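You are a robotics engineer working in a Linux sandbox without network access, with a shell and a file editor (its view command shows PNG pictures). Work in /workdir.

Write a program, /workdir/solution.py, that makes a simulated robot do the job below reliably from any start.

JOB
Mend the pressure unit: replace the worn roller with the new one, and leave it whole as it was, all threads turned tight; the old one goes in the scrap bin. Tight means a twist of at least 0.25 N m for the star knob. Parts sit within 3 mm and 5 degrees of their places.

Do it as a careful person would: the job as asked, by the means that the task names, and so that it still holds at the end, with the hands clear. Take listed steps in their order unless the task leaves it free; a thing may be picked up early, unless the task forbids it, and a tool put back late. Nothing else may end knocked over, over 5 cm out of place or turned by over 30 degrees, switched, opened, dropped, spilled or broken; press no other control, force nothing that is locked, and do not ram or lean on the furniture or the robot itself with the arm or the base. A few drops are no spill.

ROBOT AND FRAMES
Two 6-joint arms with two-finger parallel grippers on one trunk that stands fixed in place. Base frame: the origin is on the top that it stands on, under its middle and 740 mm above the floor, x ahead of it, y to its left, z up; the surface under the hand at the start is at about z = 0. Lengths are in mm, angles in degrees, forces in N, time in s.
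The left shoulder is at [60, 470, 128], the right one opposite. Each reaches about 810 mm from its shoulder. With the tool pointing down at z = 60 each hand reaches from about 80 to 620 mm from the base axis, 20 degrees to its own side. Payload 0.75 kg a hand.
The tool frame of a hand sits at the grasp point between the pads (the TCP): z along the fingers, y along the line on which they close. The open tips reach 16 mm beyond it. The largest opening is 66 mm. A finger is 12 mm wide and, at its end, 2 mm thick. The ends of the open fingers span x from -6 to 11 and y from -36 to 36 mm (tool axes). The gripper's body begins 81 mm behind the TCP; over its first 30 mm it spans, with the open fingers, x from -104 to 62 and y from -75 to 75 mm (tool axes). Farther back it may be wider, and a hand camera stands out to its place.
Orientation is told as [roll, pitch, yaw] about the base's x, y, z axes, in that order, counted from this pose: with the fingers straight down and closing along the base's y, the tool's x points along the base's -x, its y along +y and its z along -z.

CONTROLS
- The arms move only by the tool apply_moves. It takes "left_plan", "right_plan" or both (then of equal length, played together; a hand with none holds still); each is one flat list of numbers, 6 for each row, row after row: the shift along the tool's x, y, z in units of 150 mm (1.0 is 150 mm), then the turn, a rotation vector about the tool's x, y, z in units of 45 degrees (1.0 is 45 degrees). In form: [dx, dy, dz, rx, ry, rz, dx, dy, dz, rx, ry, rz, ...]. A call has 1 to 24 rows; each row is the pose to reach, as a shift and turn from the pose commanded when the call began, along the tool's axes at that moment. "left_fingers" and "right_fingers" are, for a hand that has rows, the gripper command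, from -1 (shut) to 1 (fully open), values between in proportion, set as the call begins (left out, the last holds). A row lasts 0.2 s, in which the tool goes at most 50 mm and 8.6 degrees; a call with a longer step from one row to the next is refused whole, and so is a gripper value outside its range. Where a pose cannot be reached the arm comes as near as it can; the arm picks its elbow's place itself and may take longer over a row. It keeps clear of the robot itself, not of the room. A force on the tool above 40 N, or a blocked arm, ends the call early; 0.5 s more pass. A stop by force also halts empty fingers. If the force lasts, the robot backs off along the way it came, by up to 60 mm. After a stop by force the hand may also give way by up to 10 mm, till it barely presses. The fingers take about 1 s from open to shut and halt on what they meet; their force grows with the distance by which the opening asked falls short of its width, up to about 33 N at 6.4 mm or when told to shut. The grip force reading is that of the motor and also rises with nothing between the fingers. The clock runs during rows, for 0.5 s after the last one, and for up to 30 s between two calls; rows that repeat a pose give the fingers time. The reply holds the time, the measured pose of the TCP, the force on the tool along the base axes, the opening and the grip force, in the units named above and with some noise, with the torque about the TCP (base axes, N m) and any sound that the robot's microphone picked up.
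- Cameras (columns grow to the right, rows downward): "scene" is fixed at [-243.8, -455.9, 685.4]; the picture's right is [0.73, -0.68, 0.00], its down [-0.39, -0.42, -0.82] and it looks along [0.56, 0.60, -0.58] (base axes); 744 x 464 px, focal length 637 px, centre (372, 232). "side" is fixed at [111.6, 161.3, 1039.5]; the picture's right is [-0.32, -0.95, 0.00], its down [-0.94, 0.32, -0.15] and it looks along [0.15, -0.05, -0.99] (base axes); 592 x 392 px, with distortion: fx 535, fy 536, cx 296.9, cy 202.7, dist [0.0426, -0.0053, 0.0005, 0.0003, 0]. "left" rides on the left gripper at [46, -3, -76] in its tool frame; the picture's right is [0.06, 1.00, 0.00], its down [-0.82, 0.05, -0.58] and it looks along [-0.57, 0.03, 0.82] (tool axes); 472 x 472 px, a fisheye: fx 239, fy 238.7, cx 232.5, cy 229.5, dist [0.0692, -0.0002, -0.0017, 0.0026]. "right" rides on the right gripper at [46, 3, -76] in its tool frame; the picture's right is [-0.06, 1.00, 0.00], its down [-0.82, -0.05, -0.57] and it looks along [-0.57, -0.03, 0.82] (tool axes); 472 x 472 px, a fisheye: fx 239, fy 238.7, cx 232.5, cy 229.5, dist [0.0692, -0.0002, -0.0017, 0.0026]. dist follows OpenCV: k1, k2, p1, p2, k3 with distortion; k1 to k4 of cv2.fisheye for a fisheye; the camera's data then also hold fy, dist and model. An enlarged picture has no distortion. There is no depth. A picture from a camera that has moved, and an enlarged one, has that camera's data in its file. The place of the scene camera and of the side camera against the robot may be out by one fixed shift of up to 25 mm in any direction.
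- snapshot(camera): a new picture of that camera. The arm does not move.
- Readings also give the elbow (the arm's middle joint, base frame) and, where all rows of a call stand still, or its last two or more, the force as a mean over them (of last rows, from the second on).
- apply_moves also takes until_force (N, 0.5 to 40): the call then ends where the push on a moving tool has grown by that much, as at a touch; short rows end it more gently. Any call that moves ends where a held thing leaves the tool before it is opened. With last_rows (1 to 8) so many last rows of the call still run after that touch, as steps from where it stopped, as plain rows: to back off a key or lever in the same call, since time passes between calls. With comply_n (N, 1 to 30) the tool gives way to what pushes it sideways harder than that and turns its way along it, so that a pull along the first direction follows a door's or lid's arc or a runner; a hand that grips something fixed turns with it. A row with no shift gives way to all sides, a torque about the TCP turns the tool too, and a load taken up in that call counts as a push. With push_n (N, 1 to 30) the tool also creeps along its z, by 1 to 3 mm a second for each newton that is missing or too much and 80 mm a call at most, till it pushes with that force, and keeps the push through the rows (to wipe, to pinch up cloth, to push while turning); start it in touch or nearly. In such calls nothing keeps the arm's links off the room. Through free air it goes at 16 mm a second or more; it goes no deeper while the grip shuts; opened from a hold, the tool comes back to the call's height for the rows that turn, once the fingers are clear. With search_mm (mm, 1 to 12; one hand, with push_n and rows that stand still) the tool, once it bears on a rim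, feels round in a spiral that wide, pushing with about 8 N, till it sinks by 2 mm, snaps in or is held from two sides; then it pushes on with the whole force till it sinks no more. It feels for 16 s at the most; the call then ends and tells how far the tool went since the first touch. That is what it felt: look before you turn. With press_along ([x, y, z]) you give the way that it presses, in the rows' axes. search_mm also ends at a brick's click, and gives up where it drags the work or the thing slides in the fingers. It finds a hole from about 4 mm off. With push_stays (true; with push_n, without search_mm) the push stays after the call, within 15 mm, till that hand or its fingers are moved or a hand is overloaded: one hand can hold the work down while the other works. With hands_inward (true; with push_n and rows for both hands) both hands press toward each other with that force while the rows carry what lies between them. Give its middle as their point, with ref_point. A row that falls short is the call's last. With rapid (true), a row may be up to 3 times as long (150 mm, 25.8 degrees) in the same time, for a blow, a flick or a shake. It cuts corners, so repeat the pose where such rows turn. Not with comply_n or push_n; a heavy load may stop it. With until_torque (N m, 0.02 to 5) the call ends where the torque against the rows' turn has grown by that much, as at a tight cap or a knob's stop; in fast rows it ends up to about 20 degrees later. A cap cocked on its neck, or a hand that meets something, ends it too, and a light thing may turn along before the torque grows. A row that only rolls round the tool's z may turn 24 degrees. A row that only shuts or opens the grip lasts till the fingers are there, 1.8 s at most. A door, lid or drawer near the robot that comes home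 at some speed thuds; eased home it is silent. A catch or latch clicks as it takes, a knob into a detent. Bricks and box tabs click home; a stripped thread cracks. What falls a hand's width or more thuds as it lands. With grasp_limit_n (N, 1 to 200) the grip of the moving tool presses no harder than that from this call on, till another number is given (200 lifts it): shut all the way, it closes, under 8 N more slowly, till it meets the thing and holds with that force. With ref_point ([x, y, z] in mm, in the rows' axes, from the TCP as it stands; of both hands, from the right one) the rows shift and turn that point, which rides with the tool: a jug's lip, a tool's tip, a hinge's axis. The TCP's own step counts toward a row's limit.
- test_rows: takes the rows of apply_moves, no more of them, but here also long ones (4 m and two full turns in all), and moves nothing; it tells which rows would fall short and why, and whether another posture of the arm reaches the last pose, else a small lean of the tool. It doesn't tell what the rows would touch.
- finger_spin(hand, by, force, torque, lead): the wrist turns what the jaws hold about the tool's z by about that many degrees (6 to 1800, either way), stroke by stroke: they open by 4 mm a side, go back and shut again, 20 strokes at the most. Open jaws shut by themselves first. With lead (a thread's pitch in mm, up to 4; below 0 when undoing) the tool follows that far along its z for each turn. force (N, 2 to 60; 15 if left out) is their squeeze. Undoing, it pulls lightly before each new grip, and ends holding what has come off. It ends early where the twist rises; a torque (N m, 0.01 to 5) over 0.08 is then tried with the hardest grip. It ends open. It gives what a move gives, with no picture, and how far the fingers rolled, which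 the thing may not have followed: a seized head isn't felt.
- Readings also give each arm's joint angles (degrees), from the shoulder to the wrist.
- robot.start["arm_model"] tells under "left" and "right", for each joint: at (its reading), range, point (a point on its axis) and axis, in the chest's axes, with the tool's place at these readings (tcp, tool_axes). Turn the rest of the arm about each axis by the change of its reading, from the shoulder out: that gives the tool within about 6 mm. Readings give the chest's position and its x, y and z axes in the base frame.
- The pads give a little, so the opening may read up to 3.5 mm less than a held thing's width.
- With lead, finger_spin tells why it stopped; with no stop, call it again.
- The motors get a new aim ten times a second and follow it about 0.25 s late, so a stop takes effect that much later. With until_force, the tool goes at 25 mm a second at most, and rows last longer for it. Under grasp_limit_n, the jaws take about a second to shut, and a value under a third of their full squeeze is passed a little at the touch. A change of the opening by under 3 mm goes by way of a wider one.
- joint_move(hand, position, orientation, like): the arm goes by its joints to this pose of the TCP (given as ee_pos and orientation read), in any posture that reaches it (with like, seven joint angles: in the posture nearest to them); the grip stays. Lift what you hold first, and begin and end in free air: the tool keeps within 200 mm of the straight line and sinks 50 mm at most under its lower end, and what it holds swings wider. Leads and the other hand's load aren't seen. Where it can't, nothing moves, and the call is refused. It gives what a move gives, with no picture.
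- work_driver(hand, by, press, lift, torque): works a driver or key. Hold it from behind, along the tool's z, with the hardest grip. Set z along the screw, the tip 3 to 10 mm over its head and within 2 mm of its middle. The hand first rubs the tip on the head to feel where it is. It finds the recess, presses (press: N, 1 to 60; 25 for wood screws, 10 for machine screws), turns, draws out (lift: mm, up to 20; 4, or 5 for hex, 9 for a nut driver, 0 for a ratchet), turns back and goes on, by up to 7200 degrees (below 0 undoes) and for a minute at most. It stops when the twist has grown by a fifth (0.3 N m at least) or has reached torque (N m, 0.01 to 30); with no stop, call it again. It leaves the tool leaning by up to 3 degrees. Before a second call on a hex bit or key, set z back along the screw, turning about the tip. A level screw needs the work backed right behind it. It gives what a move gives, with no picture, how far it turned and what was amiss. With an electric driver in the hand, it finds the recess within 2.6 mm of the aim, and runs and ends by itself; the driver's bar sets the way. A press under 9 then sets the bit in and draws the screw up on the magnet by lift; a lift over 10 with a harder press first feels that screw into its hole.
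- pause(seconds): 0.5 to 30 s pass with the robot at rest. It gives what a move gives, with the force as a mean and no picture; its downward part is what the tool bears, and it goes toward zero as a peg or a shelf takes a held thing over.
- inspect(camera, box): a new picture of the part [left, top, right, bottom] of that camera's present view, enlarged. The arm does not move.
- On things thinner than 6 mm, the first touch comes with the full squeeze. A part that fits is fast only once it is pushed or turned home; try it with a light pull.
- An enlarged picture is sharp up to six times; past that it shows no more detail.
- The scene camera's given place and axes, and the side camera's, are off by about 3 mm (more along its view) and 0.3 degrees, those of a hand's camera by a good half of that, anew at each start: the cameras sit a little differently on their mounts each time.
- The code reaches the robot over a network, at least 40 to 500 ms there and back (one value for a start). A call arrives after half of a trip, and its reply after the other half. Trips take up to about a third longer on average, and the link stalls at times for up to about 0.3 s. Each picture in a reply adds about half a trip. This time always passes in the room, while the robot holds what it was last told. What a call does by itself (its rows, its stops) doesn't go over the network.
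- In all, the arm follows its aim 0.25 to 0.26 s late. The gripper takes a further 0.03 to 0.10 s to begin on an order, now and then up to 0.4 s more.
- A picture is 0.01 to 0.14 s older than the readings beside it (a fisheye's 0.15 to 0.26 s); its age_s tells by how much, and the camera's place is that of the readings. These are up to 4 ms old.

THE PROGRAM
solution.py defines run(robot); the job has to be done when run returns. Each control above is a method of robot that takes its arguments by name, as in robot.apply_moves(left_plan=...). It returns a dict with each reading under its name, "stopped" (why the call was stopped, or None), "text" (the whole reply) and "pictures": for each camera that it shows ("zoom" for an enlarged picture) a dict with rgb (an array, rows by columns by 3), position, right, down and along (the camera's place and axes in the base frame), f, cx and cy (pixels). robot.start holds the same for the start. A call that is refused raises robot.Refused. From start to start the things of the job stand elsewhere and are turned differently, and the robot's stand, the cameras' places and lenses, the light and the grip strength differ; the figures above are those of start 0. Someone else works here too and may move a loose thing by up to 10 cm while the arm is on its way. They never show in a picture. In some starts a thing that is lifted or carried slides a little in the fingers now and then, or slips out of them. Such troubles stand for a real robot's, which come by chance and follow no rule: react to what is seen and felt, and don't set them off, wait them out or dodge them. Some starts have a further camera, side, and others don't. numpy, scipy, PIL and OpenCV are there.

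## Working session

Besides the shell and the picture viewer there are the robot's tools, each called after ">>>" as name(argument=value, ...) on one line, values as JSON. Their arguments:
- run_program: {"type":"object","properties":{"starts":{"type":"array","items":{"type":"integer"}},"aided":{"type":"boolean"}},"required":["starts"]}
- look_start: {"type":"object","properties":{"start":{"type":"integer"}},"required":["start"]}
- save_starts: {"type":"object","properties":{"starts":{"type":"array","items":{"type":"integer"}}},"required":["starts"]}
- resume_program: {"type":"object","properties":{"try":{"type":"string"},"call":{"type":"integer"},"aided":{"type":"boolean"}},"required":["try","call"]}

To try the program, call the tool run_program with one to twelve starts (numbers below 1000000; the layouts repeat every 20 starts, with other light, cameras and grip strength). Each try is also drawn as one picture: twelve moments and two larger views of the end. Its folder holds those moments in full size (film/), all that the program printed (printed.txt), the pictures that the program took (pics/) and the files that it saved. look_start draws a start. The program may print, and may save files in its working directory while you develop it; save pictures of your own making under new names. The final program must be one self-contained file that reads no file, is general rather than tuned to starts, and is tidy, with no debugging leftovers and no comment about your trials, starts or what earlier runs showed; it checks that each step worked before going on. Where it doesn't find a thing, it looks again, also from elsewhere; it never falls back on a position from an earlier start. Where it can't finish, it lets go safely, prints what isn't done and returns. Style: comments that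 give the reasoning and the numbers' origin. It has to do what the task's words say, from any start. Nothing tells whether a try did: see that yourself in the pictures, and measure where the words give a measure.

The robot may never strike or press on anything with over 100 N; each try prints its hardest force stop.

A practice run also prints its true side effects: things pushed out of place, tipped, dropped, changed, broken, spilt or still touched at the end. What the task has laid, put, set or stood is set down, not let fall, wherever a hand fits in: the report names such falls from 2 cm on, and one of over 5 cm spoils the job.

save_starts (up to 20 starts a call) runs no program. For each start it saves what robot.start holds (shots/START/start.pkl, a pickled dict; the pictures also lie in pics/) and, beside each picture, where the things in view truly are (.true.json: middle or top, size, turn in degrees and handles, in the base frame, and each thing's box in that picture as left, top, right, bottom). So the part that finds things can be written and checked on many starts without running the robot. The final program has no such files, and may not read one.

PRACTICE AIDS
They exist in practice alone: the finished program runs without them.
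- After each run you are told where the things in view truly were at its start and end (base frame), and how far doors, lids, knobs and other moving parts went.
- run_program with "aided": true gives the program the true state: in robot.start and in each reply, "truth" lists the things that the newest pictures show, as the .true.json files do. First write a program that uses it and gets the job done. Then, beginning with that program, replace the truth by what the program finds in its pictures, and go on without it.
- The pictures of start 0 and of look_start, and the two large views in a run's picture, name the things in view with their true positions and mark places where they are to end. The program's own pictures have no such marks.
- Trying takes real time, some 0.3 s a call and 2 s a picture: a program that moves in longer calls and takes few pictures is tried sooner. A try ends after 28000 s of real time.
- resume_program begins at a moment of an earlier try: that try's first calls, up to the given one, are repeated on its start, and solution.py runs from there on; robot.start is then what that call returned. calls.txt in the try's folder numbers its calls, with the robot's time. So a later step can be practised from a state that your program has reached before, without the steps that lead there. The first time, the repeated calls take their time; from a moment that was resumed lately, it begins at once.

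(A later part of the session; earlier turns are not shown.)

View /workdir/view/a.png

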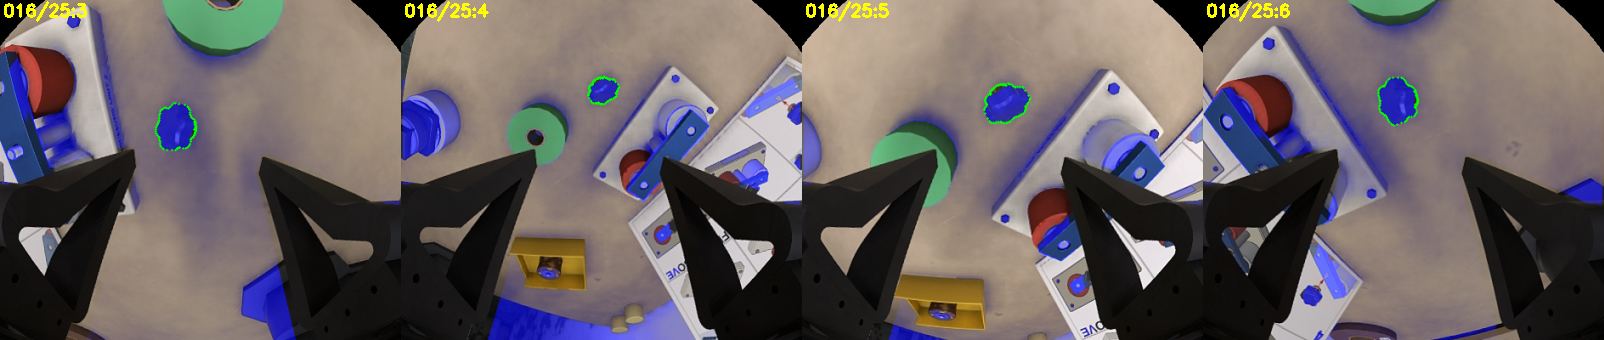

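```bash
cd /workdir && ls && wc -l src/*.py && cat src/10_geom.py src/20_view.py
```

```text
dev
pics
runs
shots
solution.py
src
start0
view
  112 src/10_geom.py
  210 src/20_view.py
  219 src/25_parts.py
  293 src/30_arm.py
  588 src/40_job.py
 1422 total
"""Replace the worn roller of the pressure unit.

The unit is a base with two pins and a threaded post. A roller runs on each pin, a bridge plate
lies over the pins, and a star knob on the post clamps it. The knob and the plate are laid on
the table, the rollers are exchanged, and the plate and the knob go back on.

The arms' readings are out by millimetres and degrees, far more than the parts' play. So all is
measured with the hand cameras: the unit's bolt heads tell the arms' errors, and a part's outline
tells where it lies, or how it sits in the fingers. Lengths are in mm, angles in degrees.
"""
import contextlib
import itertools

import cv2
import numpy as np
from numpy.linalg import inv, norm
from scipy import ndimage
from scipy.optimize import least_squares
from scipy.spatial.transform import Rotation

# The unit's sizes, measured on enlarged pictures. Its frame lies on the table under the post,
# with x toward the roller that is to be replaced.
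BASE_HALF, BASE_TOP = np.array([100.0, 48.0]), 24.0
BOLTS, BOLT_D = np.array([[x, y, 27.0] for x in (-87, 87) for y in (-35, 35)]), 11.0
PIN_X, PIN_TOP, PIN_FLAT_D = 45.0, 83.0, 9.0
STUD_TOP, PITCH = 92.0, 1.25        # the stud is an M8
TIGHT = 0.42    # N m: the 0.25 asked for, and three times the noise of the twist's reading
ROLLER_R, ROLLER_H, ROLLER_SEAT = 28.0, 45.0, 28.0
PLATE_HALF, PLATE_SEAT = np.array([64.0, 15.0, 5.0]), 74.0
KNOB_FLATS, KNOB_H, KNOB_SEAT = 36.0, 25.0, 84.0
BIN_HALF, BIN_FLOOR = np.array([70.0, 80.0, 25.0]), 4.0

# The hand, from the robot's description and its own camera's view of the fingers.
OPEN_GAP = 66.0
WRIST_END = 168.0                   # the last joint goes to 175 either way
PADS = np.array([3.0, 0.0, 8.0])    # the middle of the pads, in the tool's axes
DOWN = np.diag([-1.0, 1.0, -1.0])   # the tool's axes at orientation [0, 0, 0]
UP = np.array([0.0, 0.0, 1.0])


class Stuck(Exception):
    """A step has failed for good; the text says why."""


class Retry(Exception):
    """Something has slipped, moved or jammed: the text says what, and may be followed by what is lost."""


# ---------------------------------------------------------------- poses (4 x 4)

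def turn(vector):
    """Rotation matrix of a rotation vector."""
    return cv2.Rodrigues(np.radians(np.asarray(vector, float)))[0]


def turn_of(matrix):
    return Rotation.from_matrix(matrix[:3, :3]).as_rotvec(degrees=True)


def pose(position=(0, 0, 0), axes=np.eye(3)):
    T = np.eye(4)
    T[:3, :3], T[:3, 3] = axes, position
    return T


def turned(x=0.0, y=0.0, z=0.0):
    return pose(axes=turn([x, y, z]))


def upright(xy, z, yaw=0.0):
    return pose([xy[0], xy[1], z], turn([0, 0, yaw]))


def yaw_of(T):
    return np.degrees(np.arctan2(T[1, 0], T[0, 0]))


def lean_of(T):
    """Angle between a pose's z axis and the vertical, whichever way it points."""
    return np.degrees(np.arccos(np.minimum(np.abs(T[..., 2, 2]), 1)))


def wrap(angle, period=360.0):
    return (angle + period / 2) % period - period / 2


def carry(T, points):
    return np.asarray(points, float) @ T[:3, :3].T + T[:3, 3]


def nudged(T, step):
    """T shifted by step[:3] and turned about its own origin by step[3:], in the outer axes."""
    return pose(T[:3, 3] + step[:3], turn(step[3:]) @ T[:3, :3])


def step_to(A, B):
    """The step for which nudged(A, step) is B."""
    return np.r_[B[:3, 3] - A[:3, 3], turn_of(B[:3, :3] @ A[:3, :3].T)]


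def raised(T, height):
    return pose(UP * height) @ T


def unit_vector(v):
    return v / np.maximum(norm(v, axis=-1, keepdims=True), 1e-9)


def ramp(value, zero, one):
    return np.clip((value - zero) / (one - zero), 0, 1)


# ---------------------------------------------------------------- pictures

class View:
    """A hand camera's picture with the camera's true pose."""

    def __init__(self, picture, tool, mount, gap, table=(128.0, 128.0, 128.0)):
        self.picture, self.tool, self.mount, self.gap = picture, tool, mount, gap
        self.rgb = picture["rgb"].astype(np.float32)
        self.grey = self.rgb.mean(2)
        self.clear = self._clear_of_fingers()
        # Shade changes the light but not the tint: the logarithms of red / green and blue / green.
        soft = cv2.GaussianBlur(self.rgb, (0, 0), 0.8)
        self.tint, table_tint = (np.log((c[..., ::2] + 8) / (c[..., 1:2] + 8)) for c in (soft, np.array(table)))
        self.off_table = self.tint - table_tint
        self.light = soft.mean(2) / np.mean(table)

    @property
    def camera(self):
        return self.tool @ self.mount

    def pixels(self, points):
        """Where points of the room appear (cv2.fisheye's model)."""
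        pic, P = self.picture, carry(inv(self.camera), points)
        off_axis = np.maximum(np.hypot(P[..., 0], P[..., 1]), 1e-9)
        angle = np.arctan2(off_axis, P[..., 2])
        scale = angle * np.polyval(np.r_[pic["dist"][3::-1], 1], angle ** 2) / off_axis
        return np.stack([pic["f"] * P[..., 0] * scale + pic["cx"],
                         pic["fy"] * P[..., 1] * scale + pic["cy"]], -1)

    def _clear_of_fingers(self):
        """1 where the picture shows the room: not the fingers, not the lens's black corners."""
        pic = self.picture
        clear = np.zeros(self.grey.shape, np.uint8)
        cv2.circle(clear, (round(pic["cx"]), round(pic["cy"])), round(1.13 * pic["f"]), 1, -1)
        along = np.linspace(0, 1, 12)[:, None, None]
        tip = np.array([[-2, 0, 16], [9, 0, 16], [9, 3, 16], [-2, 3, 16]])
        root = np.array([[-17, 0, -75], [27, 0, -75], [27, 40, -75], [-17, 40, -75]])
        slide = np.array([[x, y, z] for x in (-17, 22) for y in (20, 45, 70) for z in (-42, -75)])
        for side in (-1, 1):
            for body in ((tip + along * (root - tip)).reshape(-1, 3), slide):
                body = (body + [0, self.gap / 2, 0]) * [1, side, 1]
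                hull = cv2.convexHull(self.pixels(carry(self.tool, body)).astype(np.float32))
                cv2.fillConvexPoly(clear, hull.round().astype(np.int32), 0)
        return cv2.erode(clear, np.ones((5, 5), np.uint8), borderValue=0).astype(np.float32)

    @staticmethod
    def sample(image, pixels):
        """The image's values at a 2-D array of pixel positions, 0 outside it."""
        where = np.clip(pixels, -9, 9999).astype(np.float32)
        return cv2.remap(image.astype(np.float32), where, None, cv2.INTER_LINEAR)

    def flat(self, image, grid):
        """The image's values at a grid of room points, and which of them are in view."""
        pixels = self.pixels(grid)
        return self.sample(image, pixels), self.sample(self.clear, pixels) > 0.99

    def across(self, points, ways):
        """Pixels of points on edges that run along ways, and the edges' normals in the picture."""
        at = self.pixels(points)
        tangent = unit_vector(self.pixels(points + 0.1 * ways) - at)
        return at, np.c_[-tangent[:, 1], tangent[:, 0]]


def search_lines(at, normals, reach):
    """Pixel positions across each edge, four to a pixel, up to reach px either way."""
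    return at[:, None] + normals[:, None] * np.arange(-reach, reach + 0.01, 0.25)[:, None]


def slope_along(samples):
    """Change for each pixel along search lines, smoothed over about a pixel against the grain."""
    return 4 * ndimage.gaussian_filter1d(samples, 3, axis=1, order=1)


def grid_at(centre, half, z, cell):
    """Points of a level square: rows run along x, columns along y."""
    half = np.broadcast_to(half, 2)
    x, y = (np.arange(-h, h + cell / 2, cell) + c for h, c in zip(half, centre))
    return np.stack(np.broadcast_arrays(x[:, None], y[None, :], float(z)), -1)


def blobs(mask, least):
    labels, count = ndimage.label(mask)
    sizes = np.bincount(labels.ravel(), minlength=count + 1)
    return [labels == i for i in np.argsort(-sizes) if i and sizes[i] >= least]


def hulls(mask, gap):
    """Convex hulls of the mask's patches; those under twice gap cells apart count as one."""
    groups = [np.argwhere(group & mask)[:, ::-1] for group in blobs(ndimage.distance_transform_edt(~mask) <= gap, 1)]
    return [cv2.fillConvexPoly(np.zeros(mask.shape, np.uint8), cv2.convexHull(cells.astype(np.int32)), 1) > 0
            for cells in groups]


# How much each pixel looks like a thing, from 0 to 1. The limits lie between the things' tints,
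# with room for the cameras' colour casts of about 0.07.

def red(view):
    return ramp(view.tint[..., 0], 0.3, 0.6) * ramp(view.tint[..., 1], -0.7, -0.4)


def blue(view):
    return ramp(view.tint[..., 1] - view.tint[..., 0], 0.2, 0.5)


def yellow(view):
    return ramp(view.tint[..., 1], -0.45, -0.8) * ramp(view.tint[..., 0], -0.1, 0.1)


def brown(view):
    """Redder than the table, which a shadow isn't, but neither the new roller's red nor the bright bin."""
    redder = view.off_table[..., 0]
    return ramp(redder, 0.02, 0.16) * ramp(redder, 0.7, 0.5) * (1 - yellow(view) * ramp(view.light, 0.3, 0.55))


def black(view):
    """Glossy black: dark and at most as warm as the table that it mirrors, or with a dim, bluer sheen."""
    cooler = view.off_table[..., 1] - view.off_table[..., 0]
    sheen = ramp(cooler, 0.1, 0.25) * ramp(view.light, 1.1, 0.8)
    dark = ramp(np.log(view.light + 0.01), 0.0, -1.4)
    hueless = ramp(cooler, -0.35, 0.1) * ramp(view.tint[..., 0], -0.4, -0.2)     # not blue or green either
    return hueless * np.maximum(dark, sheen)


def table_colour(view):
    """The table's colour as this camera shows it: that of the commonest tint on the table's plane."""
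    grid = grid_at((250, 0), (200, 500), 0, 15)
    colours, seen = view.flat(view.rgb, grid)
    tints = view.flat(view.tint, grid)[0][seen]
    alike = norm(tints[:, None] - tints, axis=-1) < 0.05
    return colours[seen][alike[alike.sum(1).argmax()]].mean(0)


def fit_mount(picture, tool, gap):
    """The camera's true place on the hand, from the outline of the open fingers in its picture."""
    axes = np.c_[picture["right"], picture["down"], picture["along"]]
    given = inv(tool) @ pose(picture["position"], Rotation.from_matrix(axes).as_matrix())
    outline = [((7.4, 0, 16), (-0.6, 0, 16), 8), ((-1.9, 0, 14), (-8.5, 0, -25), 14),
               ((15.9, 16, -20), (8.7, 3, 14), 14)]
    points, ways = [], []
    for side in (-1, 1):
        for a, b, count in outline:
            a, b = ((np.array(end) + [0, gap / 2, 0]) * [1, side, 1] for end in (a, b))
            points += list(np.linspace(a, b, count))
            ways += [side * unit_vector(b - a)] * count
    points, ways = np.array(points), np.array(ways)
    view = View(picture, pose(), given, gap)
    spread = np.array([3, 3, 3, 0.2, 0.2, 0.2])
    step = np.zeros(6)
    for reach in (16, 12, 8, 5, 3):
        at, normal = view.across(points, ways)
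        line = search_lines(at, normal, reach + 2)
        rise = slope_along(view.sample(view.grey ** (0.5 if reach > 3 else 1), line))[:, 8:-8]
        found = line[np.arange(len(line)), rise.argmax(1) + 8]

        def misses(step):
            view.mount = nudged(given, step)
            return np.r_[((view.pixels(points) - found) * normal).sum(1), 0.4 * step / spread]

        step = least_squares(misses, step, loss="cauchy", f_scale=reach / 5, x_scale=spread).x
        miss = np.abs(misses(step))
    return view.mount, np.mean(miss < 1) > 0.7


def find_spot(view, centre, diameter, bright, reach):
    """Pixel of the middle of a dark (or bright) round spot within reach mm of centre, or None."""
    cell = 0.4
    grid = grid_at(centre, reach + diameter, centre[2], cell)
    rgb, seen = view.flat(view.rgb, grid)
    level = np.log(rgb[..., 0] + 15) * (1 if bright else -1)
    size = round(1.5 * diameter / cell) | 1
    rise = cv2.morphologyEx(level, cv2.MORPH_TOPHAT, np.ones((size, size), np.uint8))
    area = np.pi * (diameter / 2 / cell) ** 2
    best = None
    for blob in blobs((rise > 0.4) & seen, 0.4 * area):
        away = ndimage.distance_transform_edt(~blob) * cell
        ring, core = (away > 0.8) & (away < 2.0), ndimage.binary_erosion(blob, iterations=4)
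        if not core.any() or not seen[away < 2].all():
            continue
        inside, outside = np.median(rgb[core, 0]), np.median(rgb[ring, 0])
        share = (rgb[..., 0] - outside) / (inside - outside + 1e-6)
        weight = np.clip((share - 0.3) / 0.4, 0, 1) * (away < 1.2)
        if not 0.7 < weight.sum() / area < 1.6 or np.mean(share[ring] > 0.5) > 0.03:
            continue
        axes = np.linalg.eigvalsh(np.cov(grid[..., :2].reshape(-1, 2).T, aweights=weight.ravel()))
        middle = np.average(grid.reshape(-1, 3), 0, weight.ravel())
        solid = weight.sum() * cell ** 2 / (4 * np.pi * np.sqrt(axes.prod()))
        off = norm(middle - centre)
        if axes[1] < 2 * axes[0] and solid > 0.93 and off < reach and (best is None or off < best[0]):
            best = off, middle
    return None if best is None else view.pixels(best[1])


def guess_units(view):
    """Rough poses of the assembled unit: two blue halves of the plate, the dark knob between."""
    cell = 2.0
    grid = grid_at(view.camera[:2, 3], 330, KNOB_SEAT, cell)
    likeness, seen = view.flat(blue(view), grid)
    halves = blobs((likeness > 0.7) & seen, 400 / cell ** 2)[:6]
    guesses = []
    for a, b in itertools.combinations_with_replacement(halves, 2):
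        middle, sides, angle = cv2.minAreaRect(grid[a | b][:, :2].astype(np.float32))
        if 110 < max(sides) < 150 and 22 < min(sides) < 45:
            yaw = angle + 90 * (sides[0] < sides[1])
            rims = [[[s * PIN_X + x, y, ROLLER_SEAT + ROLLER_H] for x in (-6, 0, 6) for y in (-22, 22)]
                    for s in (1, -1)]
            ahead, behind = view.flat(view.rgb, carry(upright(middle, 0, yaw), rims))[0].mean((1, 2))
            guesses.append(upright(middle, 0, yaw if ahead < behind else yaw + 180))
    return guesses
```

```bash
cd /workdir && cat src/25_parts.py
```

```text
# ---------------------------------------------------------------- parts

def lathe(profile, count=72):
    """Rings of a round body from (radius, height of its six lobes, z), bottom to top."""
    angle = np.linspace(0, 2 * np.pi, count, endpoint=False)[:, None]
    return np.array([(r + lobe * np.cos(6 * angle)) * np.c_[np.cos(angle), np.sin(angle), 0 * angle] + UP * z
                     for r, lobe, z in profile])


def block(half):
    """Rings of a box, with a point every 3 mm or so."""
    corners = np.array([[1, -1, 0], [1, 1, 0], [-1, 1, 0], [-1, -1, 0], [1, -1, 0]]) * half
    ring = np.concatenate([np.linspace(a, b, round(norm(b - a) / 3), endpoint=False)
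                           for a, b in zip(corners, corners[1:])])
    return np.array([ring * scale + UP * z * half[2] for scale, z in ((0, -1), (1, -1), (1, 0), (1, 1), (0, 1))])


class Part:
    """A loose thing, and where it was seen last. Its frame lies in its middle, z along its bore.

    twins are the turns that leave it looking the same, rests the poses in which it can lie on the
    table (the proper one first), grip the tool's place on it, and width what the fingers then hold.
    """

    def __init__(self, name, rings, colour, twins, rests, grip=(0, 0, 0), width=0.0):
        self.name, self.rings, self.colour, self.width = name, rings, colour, width
        self.twins, self.rests, self.grip = np.array(twins), rests, turned(z=180) @ pose(grip, DOWN)
        self.pose = None
        after = np.roll(rings, -1, 1)
        self.faces = np.stack([rings[:-1], after[:-1], after[1:], rings[1:]], 2)
        self.normals = np.cross(after[1:] - rings[:-1], rings[1:] - after[:-1])
        self.radius = norm(rings[..., :2], axis=-1).max()

    def twin_near(self, T, other):
        """Of the poses that look like T, the one turned most like other."""
        twins = T @ self.twins
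        return twins[(twins[:, :3, :3] * other[:3, :3]).sum((1, 2)).argmax()]

    def facing(self, view, T):
        eye = carry(inv(T), view.camera[:3, 3])
        return ((eye - self.faces.mean(2)) * self.normals).sum(-1) > 0

    def cover(self, view, T):
        """The pixels that the part covers at pose T."""
        mask = np.zeros(view.grey.shape, np.uint8)
        for face in (16 * view.pixels(carry(T, self.faces[self.facing(view, T)]))).round().astype(np.int32):
            cv2.fillConvexPoly(mask, face, 1, shift=4)
        return mask

    def outline(self, view, T):
        """Points of the part on its outline, their outward normals in the picture, and the share in view.

        An edge is on the outline if just one of its two faces is turned to the camera
        and no other piece of the part lies behind it.
        """
        front, rings = self.facing(view, T).astype(int), self.rings
        points, ways = [], []
        for a, b, sign in ((rings[1:-1], np.roll(rings, -1, 1)[1:-1], front[1:] - front[:-1]),
                           (rings[:-1], rings[1:], np.roll(front, 1, 1) - front)):
            points.append((a + b)[sign != 0] / 2)
            ways.append((unit_vector(b - a) * sign[..., None])[sign != 0])
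        points, ways = np.concatenate(points), np.concatenate(ways)
        at, normals = view.across(carry(T, points), ways @ T[:3, :3].T)
        outer = view.sample(self.cover(view, T), (at + 2.5 * normals)[None])[0] < 0.5
        keep = outer & (view.sample(view.clear, at[None])[0] > 0.99)
        return points[keep], normals[keep], keep.sum() / max(outer.sum(), 1)

    def fit(self, view, guess, spread, frame=None, reach=10):
        """Move the outline onto the part's edges, which lie within reach px in the picture.

        spread tells how far the guess may be off, along and about the axes of frame.
        Gives the pose and the share of the outline in view that lies within a pixel of such an edge.
        """
        frame = pose(guess[:3, 3]) if frame is None else frame
        likeness, colour = self.colour(view), np.sqrt(view.rgb)

        def posed(z):
            return frame @ nudged(pose(), z * spread) @ inv(frame) @ guess

        z, share = np.zeros(6), 0.0
        for reach in (reach, reach, reach / 2, 3, 2):
            points, normals, in_view = self.outline(view, posed(z))
            if in_view < 0.25:
                return guess, 0.0
            # The steepest change of colour places an edge; it counts if the part's own colour
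            # lies 2 px (9 samples) inside it and not outside.
            line = search_lines(view.pixels(carry(posed(z), points)), normals, reach + 3)
            steep = norm(slope_along(view.sample(colour, line)), axis=-1) * view.sample(view.clear, line)
            like = ndimage.uniform_filter1d(view.sample(likeness, line), 5, axis=1)
            score = steep[:, 12:-12] * (like[:, 3:-21] - like[:, 21:-3])
            used = score.max(1) > 0.08
            found = line[np.arange(len(line)), score.argmax(1) + 12][used]

            def misses(z):
                off = ((view.pixels(carry(posed(z), points[used])) - found) * normals[used]).sum(1)
                return np.r_[off / (1 + (3 * off / reach) ** 2) ** 0.4, 2 * z]     # strays count little

            fit = least_squares(misses, z, method="lm", xtol=1e-3)
            z, share = fit.x, np.sum(np.abs(fit.fun[:-6]) < 0.63) / len(points)
        return posed(z), share

    def search(self, view, others):
        """The part's pose wherever and however it lies on the table in this view, or None.

        Patches of its colour and size are compared with its outline in each pose of rest. The
        drawings on the leaflet fail this: cast onto the table, they have another size and shape.
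        """
        cell, level = 2.0, self.rests[0][2, 3]
        grid = grid_at(view.camera[:2, 3], 330, level, cell)
        likeness, seen = view.flat(self.colour(view) * (others == 0), grid)
        bare = view.flat(Table.bare(view), grid)[0]
        area = cv2.contourArea(self.rings[len(self.rings) // 2, :, :2].astype(np.float32)) / cell ** 2
        mask = ndimage.binary_opening((likeness > 0.5) & seen)      # without the thin fringes of other things
        best, best_share = None, GOOD_FIT
        for blob in [blob for blob in hulls(mask, 5) if 0.5 * area < blob.sum() < 4 * area][:8]:
            middle, around = grid[blob].mean(0), ndimage.distance_transform_edt(~blob) * cell
            if likeness[blob].mean() < 0.3 or bare[(around > 6) & (around < 16)].mean() < 0.25:
                continue
            near = np.ix_((around < 40).any(1), (around < 40).any(0))
            for rest in self.rests:
                guesses = []
                for yaw in range(0, 360, 15):
                    guess = upright(middle, 0, yaw) @ rest
                    if any(np.allclose(self.twin_near(guess, T)[:3, :3], T[:3, :3], atol=0.01) for _, T in guesses):
                        continue
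                    for _ in range(2):
                        cover = (view.flat(self.cover(view, guess), grid[near])[0] > 0.5) & seen[near]
                        guess = pose(middle - grid[near][cover].mean(0)) @ guess if cover.any() else guess
                    guesses.append(((cover & blob[near]).sum() / (cover | blob[near]).sum(), guess))
                overlap, guess = max(guesses, key=lambda pair: pair[0])
                if overlap > 0.6:
                    T, share = self.fit(view, guess, ON_TABLE)
                    share -= 0.02 * abs(T[2, 3] - rest[2, 3]) + 0.05 * (rest is not self.rests[0])
                    if share > best_share:
                        best, best_share = T, share
        return best


# A true outline has 0.7 to 1 of its length on edges, a wrong one under a half.
GOOD_FIT, SURE_FIT = 0.6, 0.8
ON_TABLE = np.array([15, 15, 3, 1.5, 1.5, 20.0])    # how far a standing part may be from a guess
ON_PIN = np.array([5, 5, 4, 3, 3, 15.0])            # one on the unit
IN_HAND = np.array([5, 1, 6, 2, 8, 4.0])            # and a held one, in the tool's axes


def make_parts():
    """Knob, plate, worn roller, new roller and bin; the shapes are fitted to close pictures."""
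    def spins(step):
        return [turned(z=angle) for angle in range(0, 360, step)]

    def either_end(twins):
        return twins + [twin @ turned(x=180) for twin in twins]

    # The knob is held on the wrist's axis, its tips 4.5 mm above the hub's end. Tipped over, it lies
    # on its hub and two lobes (50 degrees), on its rim or on its top.
    star = [(0, 0, -12.5), (9, 0, -12.5), (9, 0, -2.7), (18, 2, -2.7), (18.9, 2.05, -1.7),
            (18.9, 2.05, 4), (18.9, 2.05, 10), (17, 2, 12), (0, 0, 12.5)]
    rests = [raised(turned(x=tip), z) for tip, z in ((0, 12.5), (50, 15), (90, 18.2), (180, 12.5))]
    knob = Part("star knob", lathe(star), black, spins(60), rests, (0, 0, 8), KNOB_FLATS)
    # On the plate the tips stay 1.5 mm above its underside, so that it can be laid down.
    plate = Part("bridge plate", block(PLATE_HALF), blue, either_end(spins(180)), [raised(pose(), 5)],
                 (PADS[0], 0, 12.5), 2 * PLATE_HALF[1])
    tyre = lathe([(0, 0, -22.5), (26.5, 0, -21.5), *((ROLLER_R, 0, z) for z in range(-20, 21, 5)),
                  (26.5, 0, 21.5), (0, 0, 22.5)])
    rests = [raised(pose(), ROLLER_H / 2), raised(turned(x=90), ROLLER_R)]
    worn, new = (Part(name, tyre, colour, either_end(spins(5)), rests, (PADS[0], 0, 6), 2 * ROLLER_R)
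                 for name, colour in (("worn roller", brown), ("new roller", red)))
    return knob, plate, worn, new, Part("scrap bin", block(BIN_HALF), yellow, spins(180), [raised(pose(), 25)])


class Table:
    """How high things may stand on the table: where a camera sees bare table, its ray is free."""

    CELL = 5.0
    LEVELS = (200, 150, 110, 90, 70, 50, 30, 15, 0)

    def __init__(self):
        self.grid = grid_at((300, 0), (450, 600), 0, self.CELL)
        self.seen = np.full(self.grid.shape[:2], 300.0)

    def cells(self, points):
        index = np.rint((points[..., :2] - self.grid[0, 0, :2]) / self.CELL).astype(int)
        return tuple(np.clip(index[..., k], 0, self.seen.shape[k] - 1) for k in (0, 1))

    def distance(self, point):
        return norm(self.grid[..., :2] - point[:2], axis=-1)

    @staticmethod
    def bare(view):
        """Wide stretches of the table's colour; the leaflet's drawings hold small ones."""
        like = (norm(view.off_table, axis=-1) < 0.09) & (view.light > 0.5) & (view.light < 1.6)
        like = cv2.morphologyEx(cv2.medianBlur(like.astype(np.uint8), 5), cv2.MORPH_OPEN, np.ones((7, 7), np.uint8))
        return sum(blobs(like, 9000), np.zeros(like.shape))

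    def add(self, view):
        bare, eye = self.bare(view), view.camera[:3, 3]
        for level in self.LEVELS:
            free, seen = view.flat(bare, self.grid + UP * level)
            steep = self.distance(eye) < 1.7 * (eye[2] - level)     # flatter rays than 30 degrees are vague
            self.seen[(free > 0.99) & seen & steep & (self.seen > level)] = level

    def footprint(self, points):
        mask = np.zeros(self.seen.shape, np.uint8)
        hull = cv2.convexHull(np.stack(self.cells(points.reshape(-1, 3))[::-1], -1).astype(np.int32))
        return cv2.fillConvexPoly(mask, hull, 1) > 0

    def heights(self, solids, without=()):
        """The heights seen, with known solids (point sets) put in and others left out."""
        heights = self.seen.copy()
        for points in without:
            heights[ndimage.binary_dilation(self.footprint(points), iterations=3)] = 0
        for points in solids:
            near = ndimage.binary_dilation(self.footprint(points), iterations=2)
            heights[near] = np.minimum(heights[near], points[..., 2].max())
        for points in solids:
            heights = np.maximum(heights, self.footprint(points) * points[..., 2].max())
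        return heights
```

```bash
cd /workdir && cat src/30_arm.py
```

```text
# ---------------------------------------------------------------- arms

JOINTS = [0, 1, 3, 4, 5, 6]     # of the seven angles told, the third is a dummy
REACH = 570.0   # shoulder to wrist, of 606: with a straighter elbow its friction alone reads as 40 N


class Arm:
    """One arm, moved in true coordinates."""

    def __init__(self, robot, side):
        self.robot, self.side = robot, side
        model = robot.start["arm_model"][side]
        chest = np.array(robot.start["chest position"], float)
        self.zero = np.array(model["at"])[JOINTS]
        self.limits = np.array(model["range"])[JOINTS]
        self.pivots = np.array(model["point"])[JOINTS] + chest
        self.axes = unit_vector(np.array(model["axis"])[JOINTS])
        self.rest = pose(model["tcp"] + chest, Rotation.from_matrix(np.array(model["tool_axes"]).T).as_matrix())
        self.shoulder = self.pivots[1]
        self.wrist = np.r_[carry(inv(self.rest), self.pivots[4]), 1]
        self.error = np.zeros(9)
        # How far the command must lead each joint running down and up; learnt on, for each load.
        self.leads = {None: np.array([[-0.22, -2.1, -0.9, -0.25, -0.3, -0.3], [0.22, -0.2, 0.05, 0.25, 0.3, 0.3]])}
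        self.q = self.zero
        self.take(robot.start)
        self.aim = self.read
        self.mount = self.table_colour = None
        self.part = self.held = None        # what it holds, and that part's pose in the tool's frame
        self.drag = {1: -8.0, -1: 5.0}      # the vertical force read in free air, going up and going down

    def chain(self, q):
        """The tool's pose at joint angles q, and its Jacobian (mm and degrees for a degree)."""
        T, pivots, axes = pose(), [], []
        for pivot, axis, angle in zip(self.pivots, self.axes, q - self.zero):
            pivots.append(carry(T, pivot))
            axes.append(T[:3, :3] @ axis)
            R = turn(axis * angle)
            T = T @ pose(pivot - R @ pivot, R)
        T = T @ self.rest
        return T, np.c_[np.radians(np.cross(axes, T[:3, 3] - pivots)), axes].T

    def solve(self, T, q):
        for _ in range(40):
            now, jacobian = self.chain(q)
            miss = step_to(now, T)
            if norm(miss) < 0.005:
                break
            change = np.linalg.solve(jacobian.T @ jacobian + 1e-3 * np.eye(6), jacobian.T @ miss)
            q = q + change * min(1, 20 / np.abs(change).max())
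        return q

    def true_pose(self, error, q):
        return pose(error[6:]) @ self.chain(q + error[:6])[0]

    @property
    def tool(self):
        return self.true_pose(self.error, self.q)

    def angles_for(self, T, near):
        return self.solve(pose(-self.error[6:]) @ T, near + self.error[:6]) - self.error[:6]

    def take(self, reply):
        get = lambda name: reply[f"{self.side}_{name}"]
        axes = Rotation.from_euler("xyz", get("orientation"), degrees=True).as_matrix() @ DOWN
        self.read = pose(get("ee_pos"), axes)
        self.q = self.solve(self.read, np.array(get("joint angles"), float)[JOINTS])
        self.gap, self.force, self.twist = get("finger_gap"), get("contact_force"), get("wrist_torque")[2]
        self.reply = reply
        return reply

    def reset_aim(self):
        self.aim = self.chain(self.q + self.lead(self.q).mean(0))[0]
        angles = Rotation.from_matrix(self.aim[:3, :3] @ DOWN).as_euler("xyz", degrees=True)
        self.take(self.robot.joint_move(hand=self.side, position=self.aim[:3, 3].tolist(), orientation=angles.tolist(),
                                        like=list(self.reply[self.side + "_joint angles"])))

    def send(self, aims, gap=None, **options):
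        """Command a series of poses; raises Retry if the robot stops them."""
        if gap is not None:
            options[self.side + "_fingers"] = 2 * gap / OPEN_GAP - 1
        short = []
        for a, b in zip([self.aim, *aims], aims):       # a row may go 50 mm and turn 8.6 degrees, or roll 24
            step = step_to(a, b)
            rolls = norm(np.cross(step[3:], a[:3, 2])) < 0.05 and norm(step[:3]) < 0.15
            count = int(max(norm(step[:3]) / 48, norm(step[3:]) / (23 if rolls else 8.3))) + 1
            short += [nudged(a, step * (i + 1) / count) for i in range(count)]
        for first in range(0, len(short), 24):
            batch = short[first:first + 24]
            rows = [np.r_[row[:3, 3] / 150, turn_of(row) / 45] for row in inv(self.aim) @ batch]
            reply = self.take(self.robot.apply_moves(**{self.side + "_plan": np.ravel(rows).tolist()}, **options))
            self.aim = batch[-1]
            if reply["stopped"]:
                self.aim = self.read        # a stop makes the measured pose the commanded one
                raise Retry(reply["stopped"])
            if self.part and not self.holds(self.part):
                raise Retry(f"the {self.part.name} has slipped out")

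    def holds(self, part):
        """Whether the opening is the part's width, less the 3.5 mm by which the pads may give."""
        return -5 < self.gap - part.width < 2

    def lead(self, q):
        """The leads at joint angles q: the shoulder's grow by a degree for 170 or 500 mm of reach."""
        lead = self.leads.setdefault(self.part, self.leads[None].copy()).copy()
        lead[:, 1] -= (norm(self.chain(q)[0][:2, 3] - self.shoulder[:2]) - 420) / np.array([170, 500])
        return lead

    def play(self, path, ways, hold=2, gain=0.0, **options):
        """Run through joint angles; ways tells for each row which way each joint runs (-1, 0, 1).

        The last row is held for hold more, and gain times what it then falls short is learnt.
        """
        aims = [self.chain(q + (self.lead(q) * [1 - way, 1 + way]).mean(0))[0] for q, way in zip(path, ways)]
        self.send(aims + aims[-1:] * hold, **options)
        way = ways[-1]      # sag shifts both leads, so the other way's gets half of the lesson
        self.leads[self.part] += gain * np.clip(path[-1] - self.q, -0.8, 0.8) * np.abs(way) * [3 - way, 3 + way] / 4

    def stretch(self, poses):
        """Distance from the shoulder to the wrist at these tool poses."""
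        return norm((poses @ self.wrist)[..., :3] - self.shoulder, axis=-1)

    def bearing(self, point):
        return np.degrees(np.arctan2(*(point[:2] - self.shoulder[:2])[::-1]))

    def posture(self, T):
        """The joint angles for a pose, elbow up, or None if it is near a joint's end."""
        bearing = self.bearing(T[:3, 3])
        q = self.angles_for(T, np.array([-bearing, 25, 80, 0, 70, wrap(yaw_of(T) + 180 - bearing)]))
        q[5] = wrap(q[5])
        inside = (q > self.limits[:, 0] + 5).all() and (q < self.limits[:, 1] - 5).all()
        return q if inside and q[4] > 15 and self.stretch(T) < REACH + 15 else None

    def move(self, goal, pace=30.0, gain=0.4):
        """Go straight to a pose, pace mm a row."""
        start, end = self.tool, self.posture(goal)
        if end is None:
            end = self.angles_for(goal, self.q)
        # The last joint can't pass its end, so its turn is kept apart from the shortest way round.
        roll = np.eye(6)[5] * (end - self.q)
        step = step_to(start, self.true_pose(self.error, end - roll))
        count = int(np.ceil(max(norm(step[:3]) / pace, (norm(step[3:] - start[:3, 2] * roll[5])) / 7.0, 1)))
        path, ways, q, way, last = [], [], self.q, np.zeros(6), self.q
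        for share in [*np.arange(1, count) / count, 1 - 0.3 / count, 1][count == 1:]:
            q = self.angles_for(nudged(start, step * share), q)
            path.append(q + roll * share)
            moved = np.abs(path[-1] - last) > 0.08
            way, last = np.where(moved, np.sign(path[-1] - last), way), np.where(moved, path[-1], last)
            ways.append(way)
        self.play(path, ways, gain=gain)
        if abs(step[2]) > 8 + 3 * norm(step[:2]):
            self.drag[np.sign(step[2])] = self.force[2]

    def push(self, goal, step, force):
        """Go up or down to a pose in short steps. True if something resists by more than force N.

        Each step starts from where the tool is, so that it stays on its line however far it trails.
        Against a stop the arm is a spring of about 4 N/mm: a step of 2 mm adds 8 N.
        """
        way = np.sign(goal[2, 3] - self.tool[2, 3])
        for _ in range(8 + int(3 * abs(goal[2, 3] - self.tool[2, 3]) / step)):
            left = way * (goal[2, 3] - self.tool[2, 3])
            if left < step / 2:
                return False
            self.move(raised(goal, way * (step - left)), gain=np.array([0.2, 0.8, 0.3, 0.2, 0.2, 0.2]))
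            if way * (self.drag[way] - self.force[2]) > force:
                break
        return True

    def roll(self, angle, rise=0.0, pace=20.0, **options):
        """Turn the last joint alone, which keeps the tool on its axis; the shoulder adds the rise."""
        change = np.array([0, rise / self.chain(self.q)[1][2, 1], 0, 0, 0, angle])
        shares = np.linspace(0, 1, int(np.ceil(abs(angle) / pace)) + 1)
        self.play([self.q + change * share for share in shares], [np.sign(change)] * len(shares), **options)

    def relax(self):
        """Stop pressing on whatever the hand touches."""
        self.play([self.q], [np.zeros(6)], 0)

    def settle(self, goal, point=pose(), within=(0.7, 0.7, 1.5, 0.7, 0.7, 0.7), tries=12):
        within = np.array(within)
        scatter = np.array([0.08, 0.12, 0.18, 0.18, 0.2, 0.15])
        for _ in range(tries):
            now = self.tool @ point
            miss = step_to(now, goal) / within
            if max(norm(miss[:2]), *np.abs(miss[2:])) < 1:
                return True
            if np.abs(miss * within).max() > 5:
                self.move(goal @ inv(point), pace=8)
                continue
            jacobian = np.array([step_to(now, self.true_pose(self.error, self.q + 0.01 * np.eye(6)[j]) @ point)
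                                 for j in range(6)]).T * 100 / within[:, None]
            best = None
            for used in itertools.product((0, 1), repeat=6):
                if any(used):
                    change = np.linalg.lstsq(jacobian * used, miss, rcond=None)[0] * used
                    cost = norm(jacobian @ change - miss) ** 2 + 0.3 * norm(jacobian * used * scatter) ** 2
                    if best is None or cost < best[0]:
                        best = cost, change
            self.play([self.q + best[1]], [np.sign(best[1])], hold=1, gain=0.3)
        return False

    def fingers(self, gap, **options):
        return self.send([self.aim] * 2, gap, **options)

    def look(self):
        picture = self.robot.snapshot(camera=self.side)["pictures"][self.side]
        return View(picture, self.tool, self.mount, self.gap, self.table_colour)


class Survey:
    """Kalman filter over the unit's place and both arms' reading errors."""

    def __init__(self, arms):
        self.arms = arms
        self.place = np.zeros(3)
        self.cov = np.zeros((21, 21))
        for arm in arms:
            part = self.part(arm)
            self.cov[part, part] = self.spread(arm, 5.0, 3.0) + np.diag([0.1] * 6 + [1.5] * 3) ** 2
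        self.seen_from = {}

    def part(self, arm):
        first = 3 + 9 * self.arms.index(arm)
        return slice(first, first + 9)

    @staticmethod
    def spread(arm, mm, degrees):
        jacobian = arm.chain(arm.q)[1] / np.repeat([mm, degrees], 3)[:, None]
        cov = np.zeros((9, 9))
        cov[:6, :6] = inv(jacobian.T @ jacobian + np.eye(6) / (2 * degrees) ** 2)
        return cov

    @property
    def unit(self):
        return upright(self.place[:2], 0, self.place[2])

    def find_unit(self, arm, view, guesses):
        """Try rough poses of the unit, whose place is taken as unknown. True if one shows four marks."""
        for guess in guesses:
            before = self.place
            self.place = np.r_[guess[:2, 3], yaw_of(guess)]
            self.cov[:3], self.cov[:, :3] = 0, 0
            self.cov[:3, :3] = np.diag([100.0, 100.0, 30.0]) ** 2
            if self.update(arm, view, pins=True, reach=14, least=4):
                return True
            self.place = before
        return False

    def lock(self, arm, view):
        """Update from a view of the assembled unit that may be centimetres off."""
        for guess in [self.unit] * (arm.side in self.seen_from) + guess_units(view):
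            guess = guess @ turned(z=180 * (guess[:3, 0] @ self.unit[:3, 0] < 0))
            if self.update(arm, view, pins=True, reach=14, least=4, guess=guess):
                return True
        return False

    def update(self, arm, view, pins, reach, least, loose=False, guess=None):
        marks = [(bolt, BOLT_D, False) for bolt in BOLTS]
        if pins:
            marks += [(np.array([x, 0, PIN_TOP]), PIN_FLAT_D, True) for x in (-PIN_X, PIN_X)]
        found = [(mark, find_spot(view, carry(self.unit if guess is None else guess, mark), size, bright, reach)) for mark, size, bright in marks]
        found = [pair for pair in found if pair[1] is not None]
        part = self.part(arm)
        cov = self.cov.copy()
        if loose:       # the unit only stands on the table, and a hand may have shifted it
            cov[:3, :3] += np.diag([3.0, 3.0, 2.0]) ** 2
        travel = norm(arm.q - self.seen_from.get(arm.side, arm.q))
        cov[part, part] += self.spread(arm, 0.3, 0.05) * min(1 + travel / 5, 10)
        before = np.r_[self.place, self.arms[0].error, self.arms[1].error]
        root = np.linalg.cholesky(cov + 1e-9 * np.eye(21))
        while len(found) >= least:
            points, pixels = (np.array(column) for column in zip(*found))

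            def misses(z):
                state = before + root @ z
                view.tool = arm.true_pose(state[part], arm.q)
                return np.r_[(view.pixels(carry(upright(state[:2], 0, state[2]), points)) - pixels).ravel() / 0.3, z]

            fit = least_squares(misses, np.zeros(21), method="lm")
            off = norm(fit.fun[:-21].reshape(-1, 2), axis=1)
            if off.max() < 4 and norm(fit.x) < 8:
                state = before + root @ fit.x
                self.cov = root @ inv(fit.jac.T @ fit.jac) @ root.T
                self.place = state[:3]
                for each in self.arms:
                    each.error = state[self.part(each)]
                self.seen_from[arm.side], view.tool = arm.q, arm.tool
                return True
            found.pop(int(off.argmax()))
        view.tool = arm.tool
        return False
```

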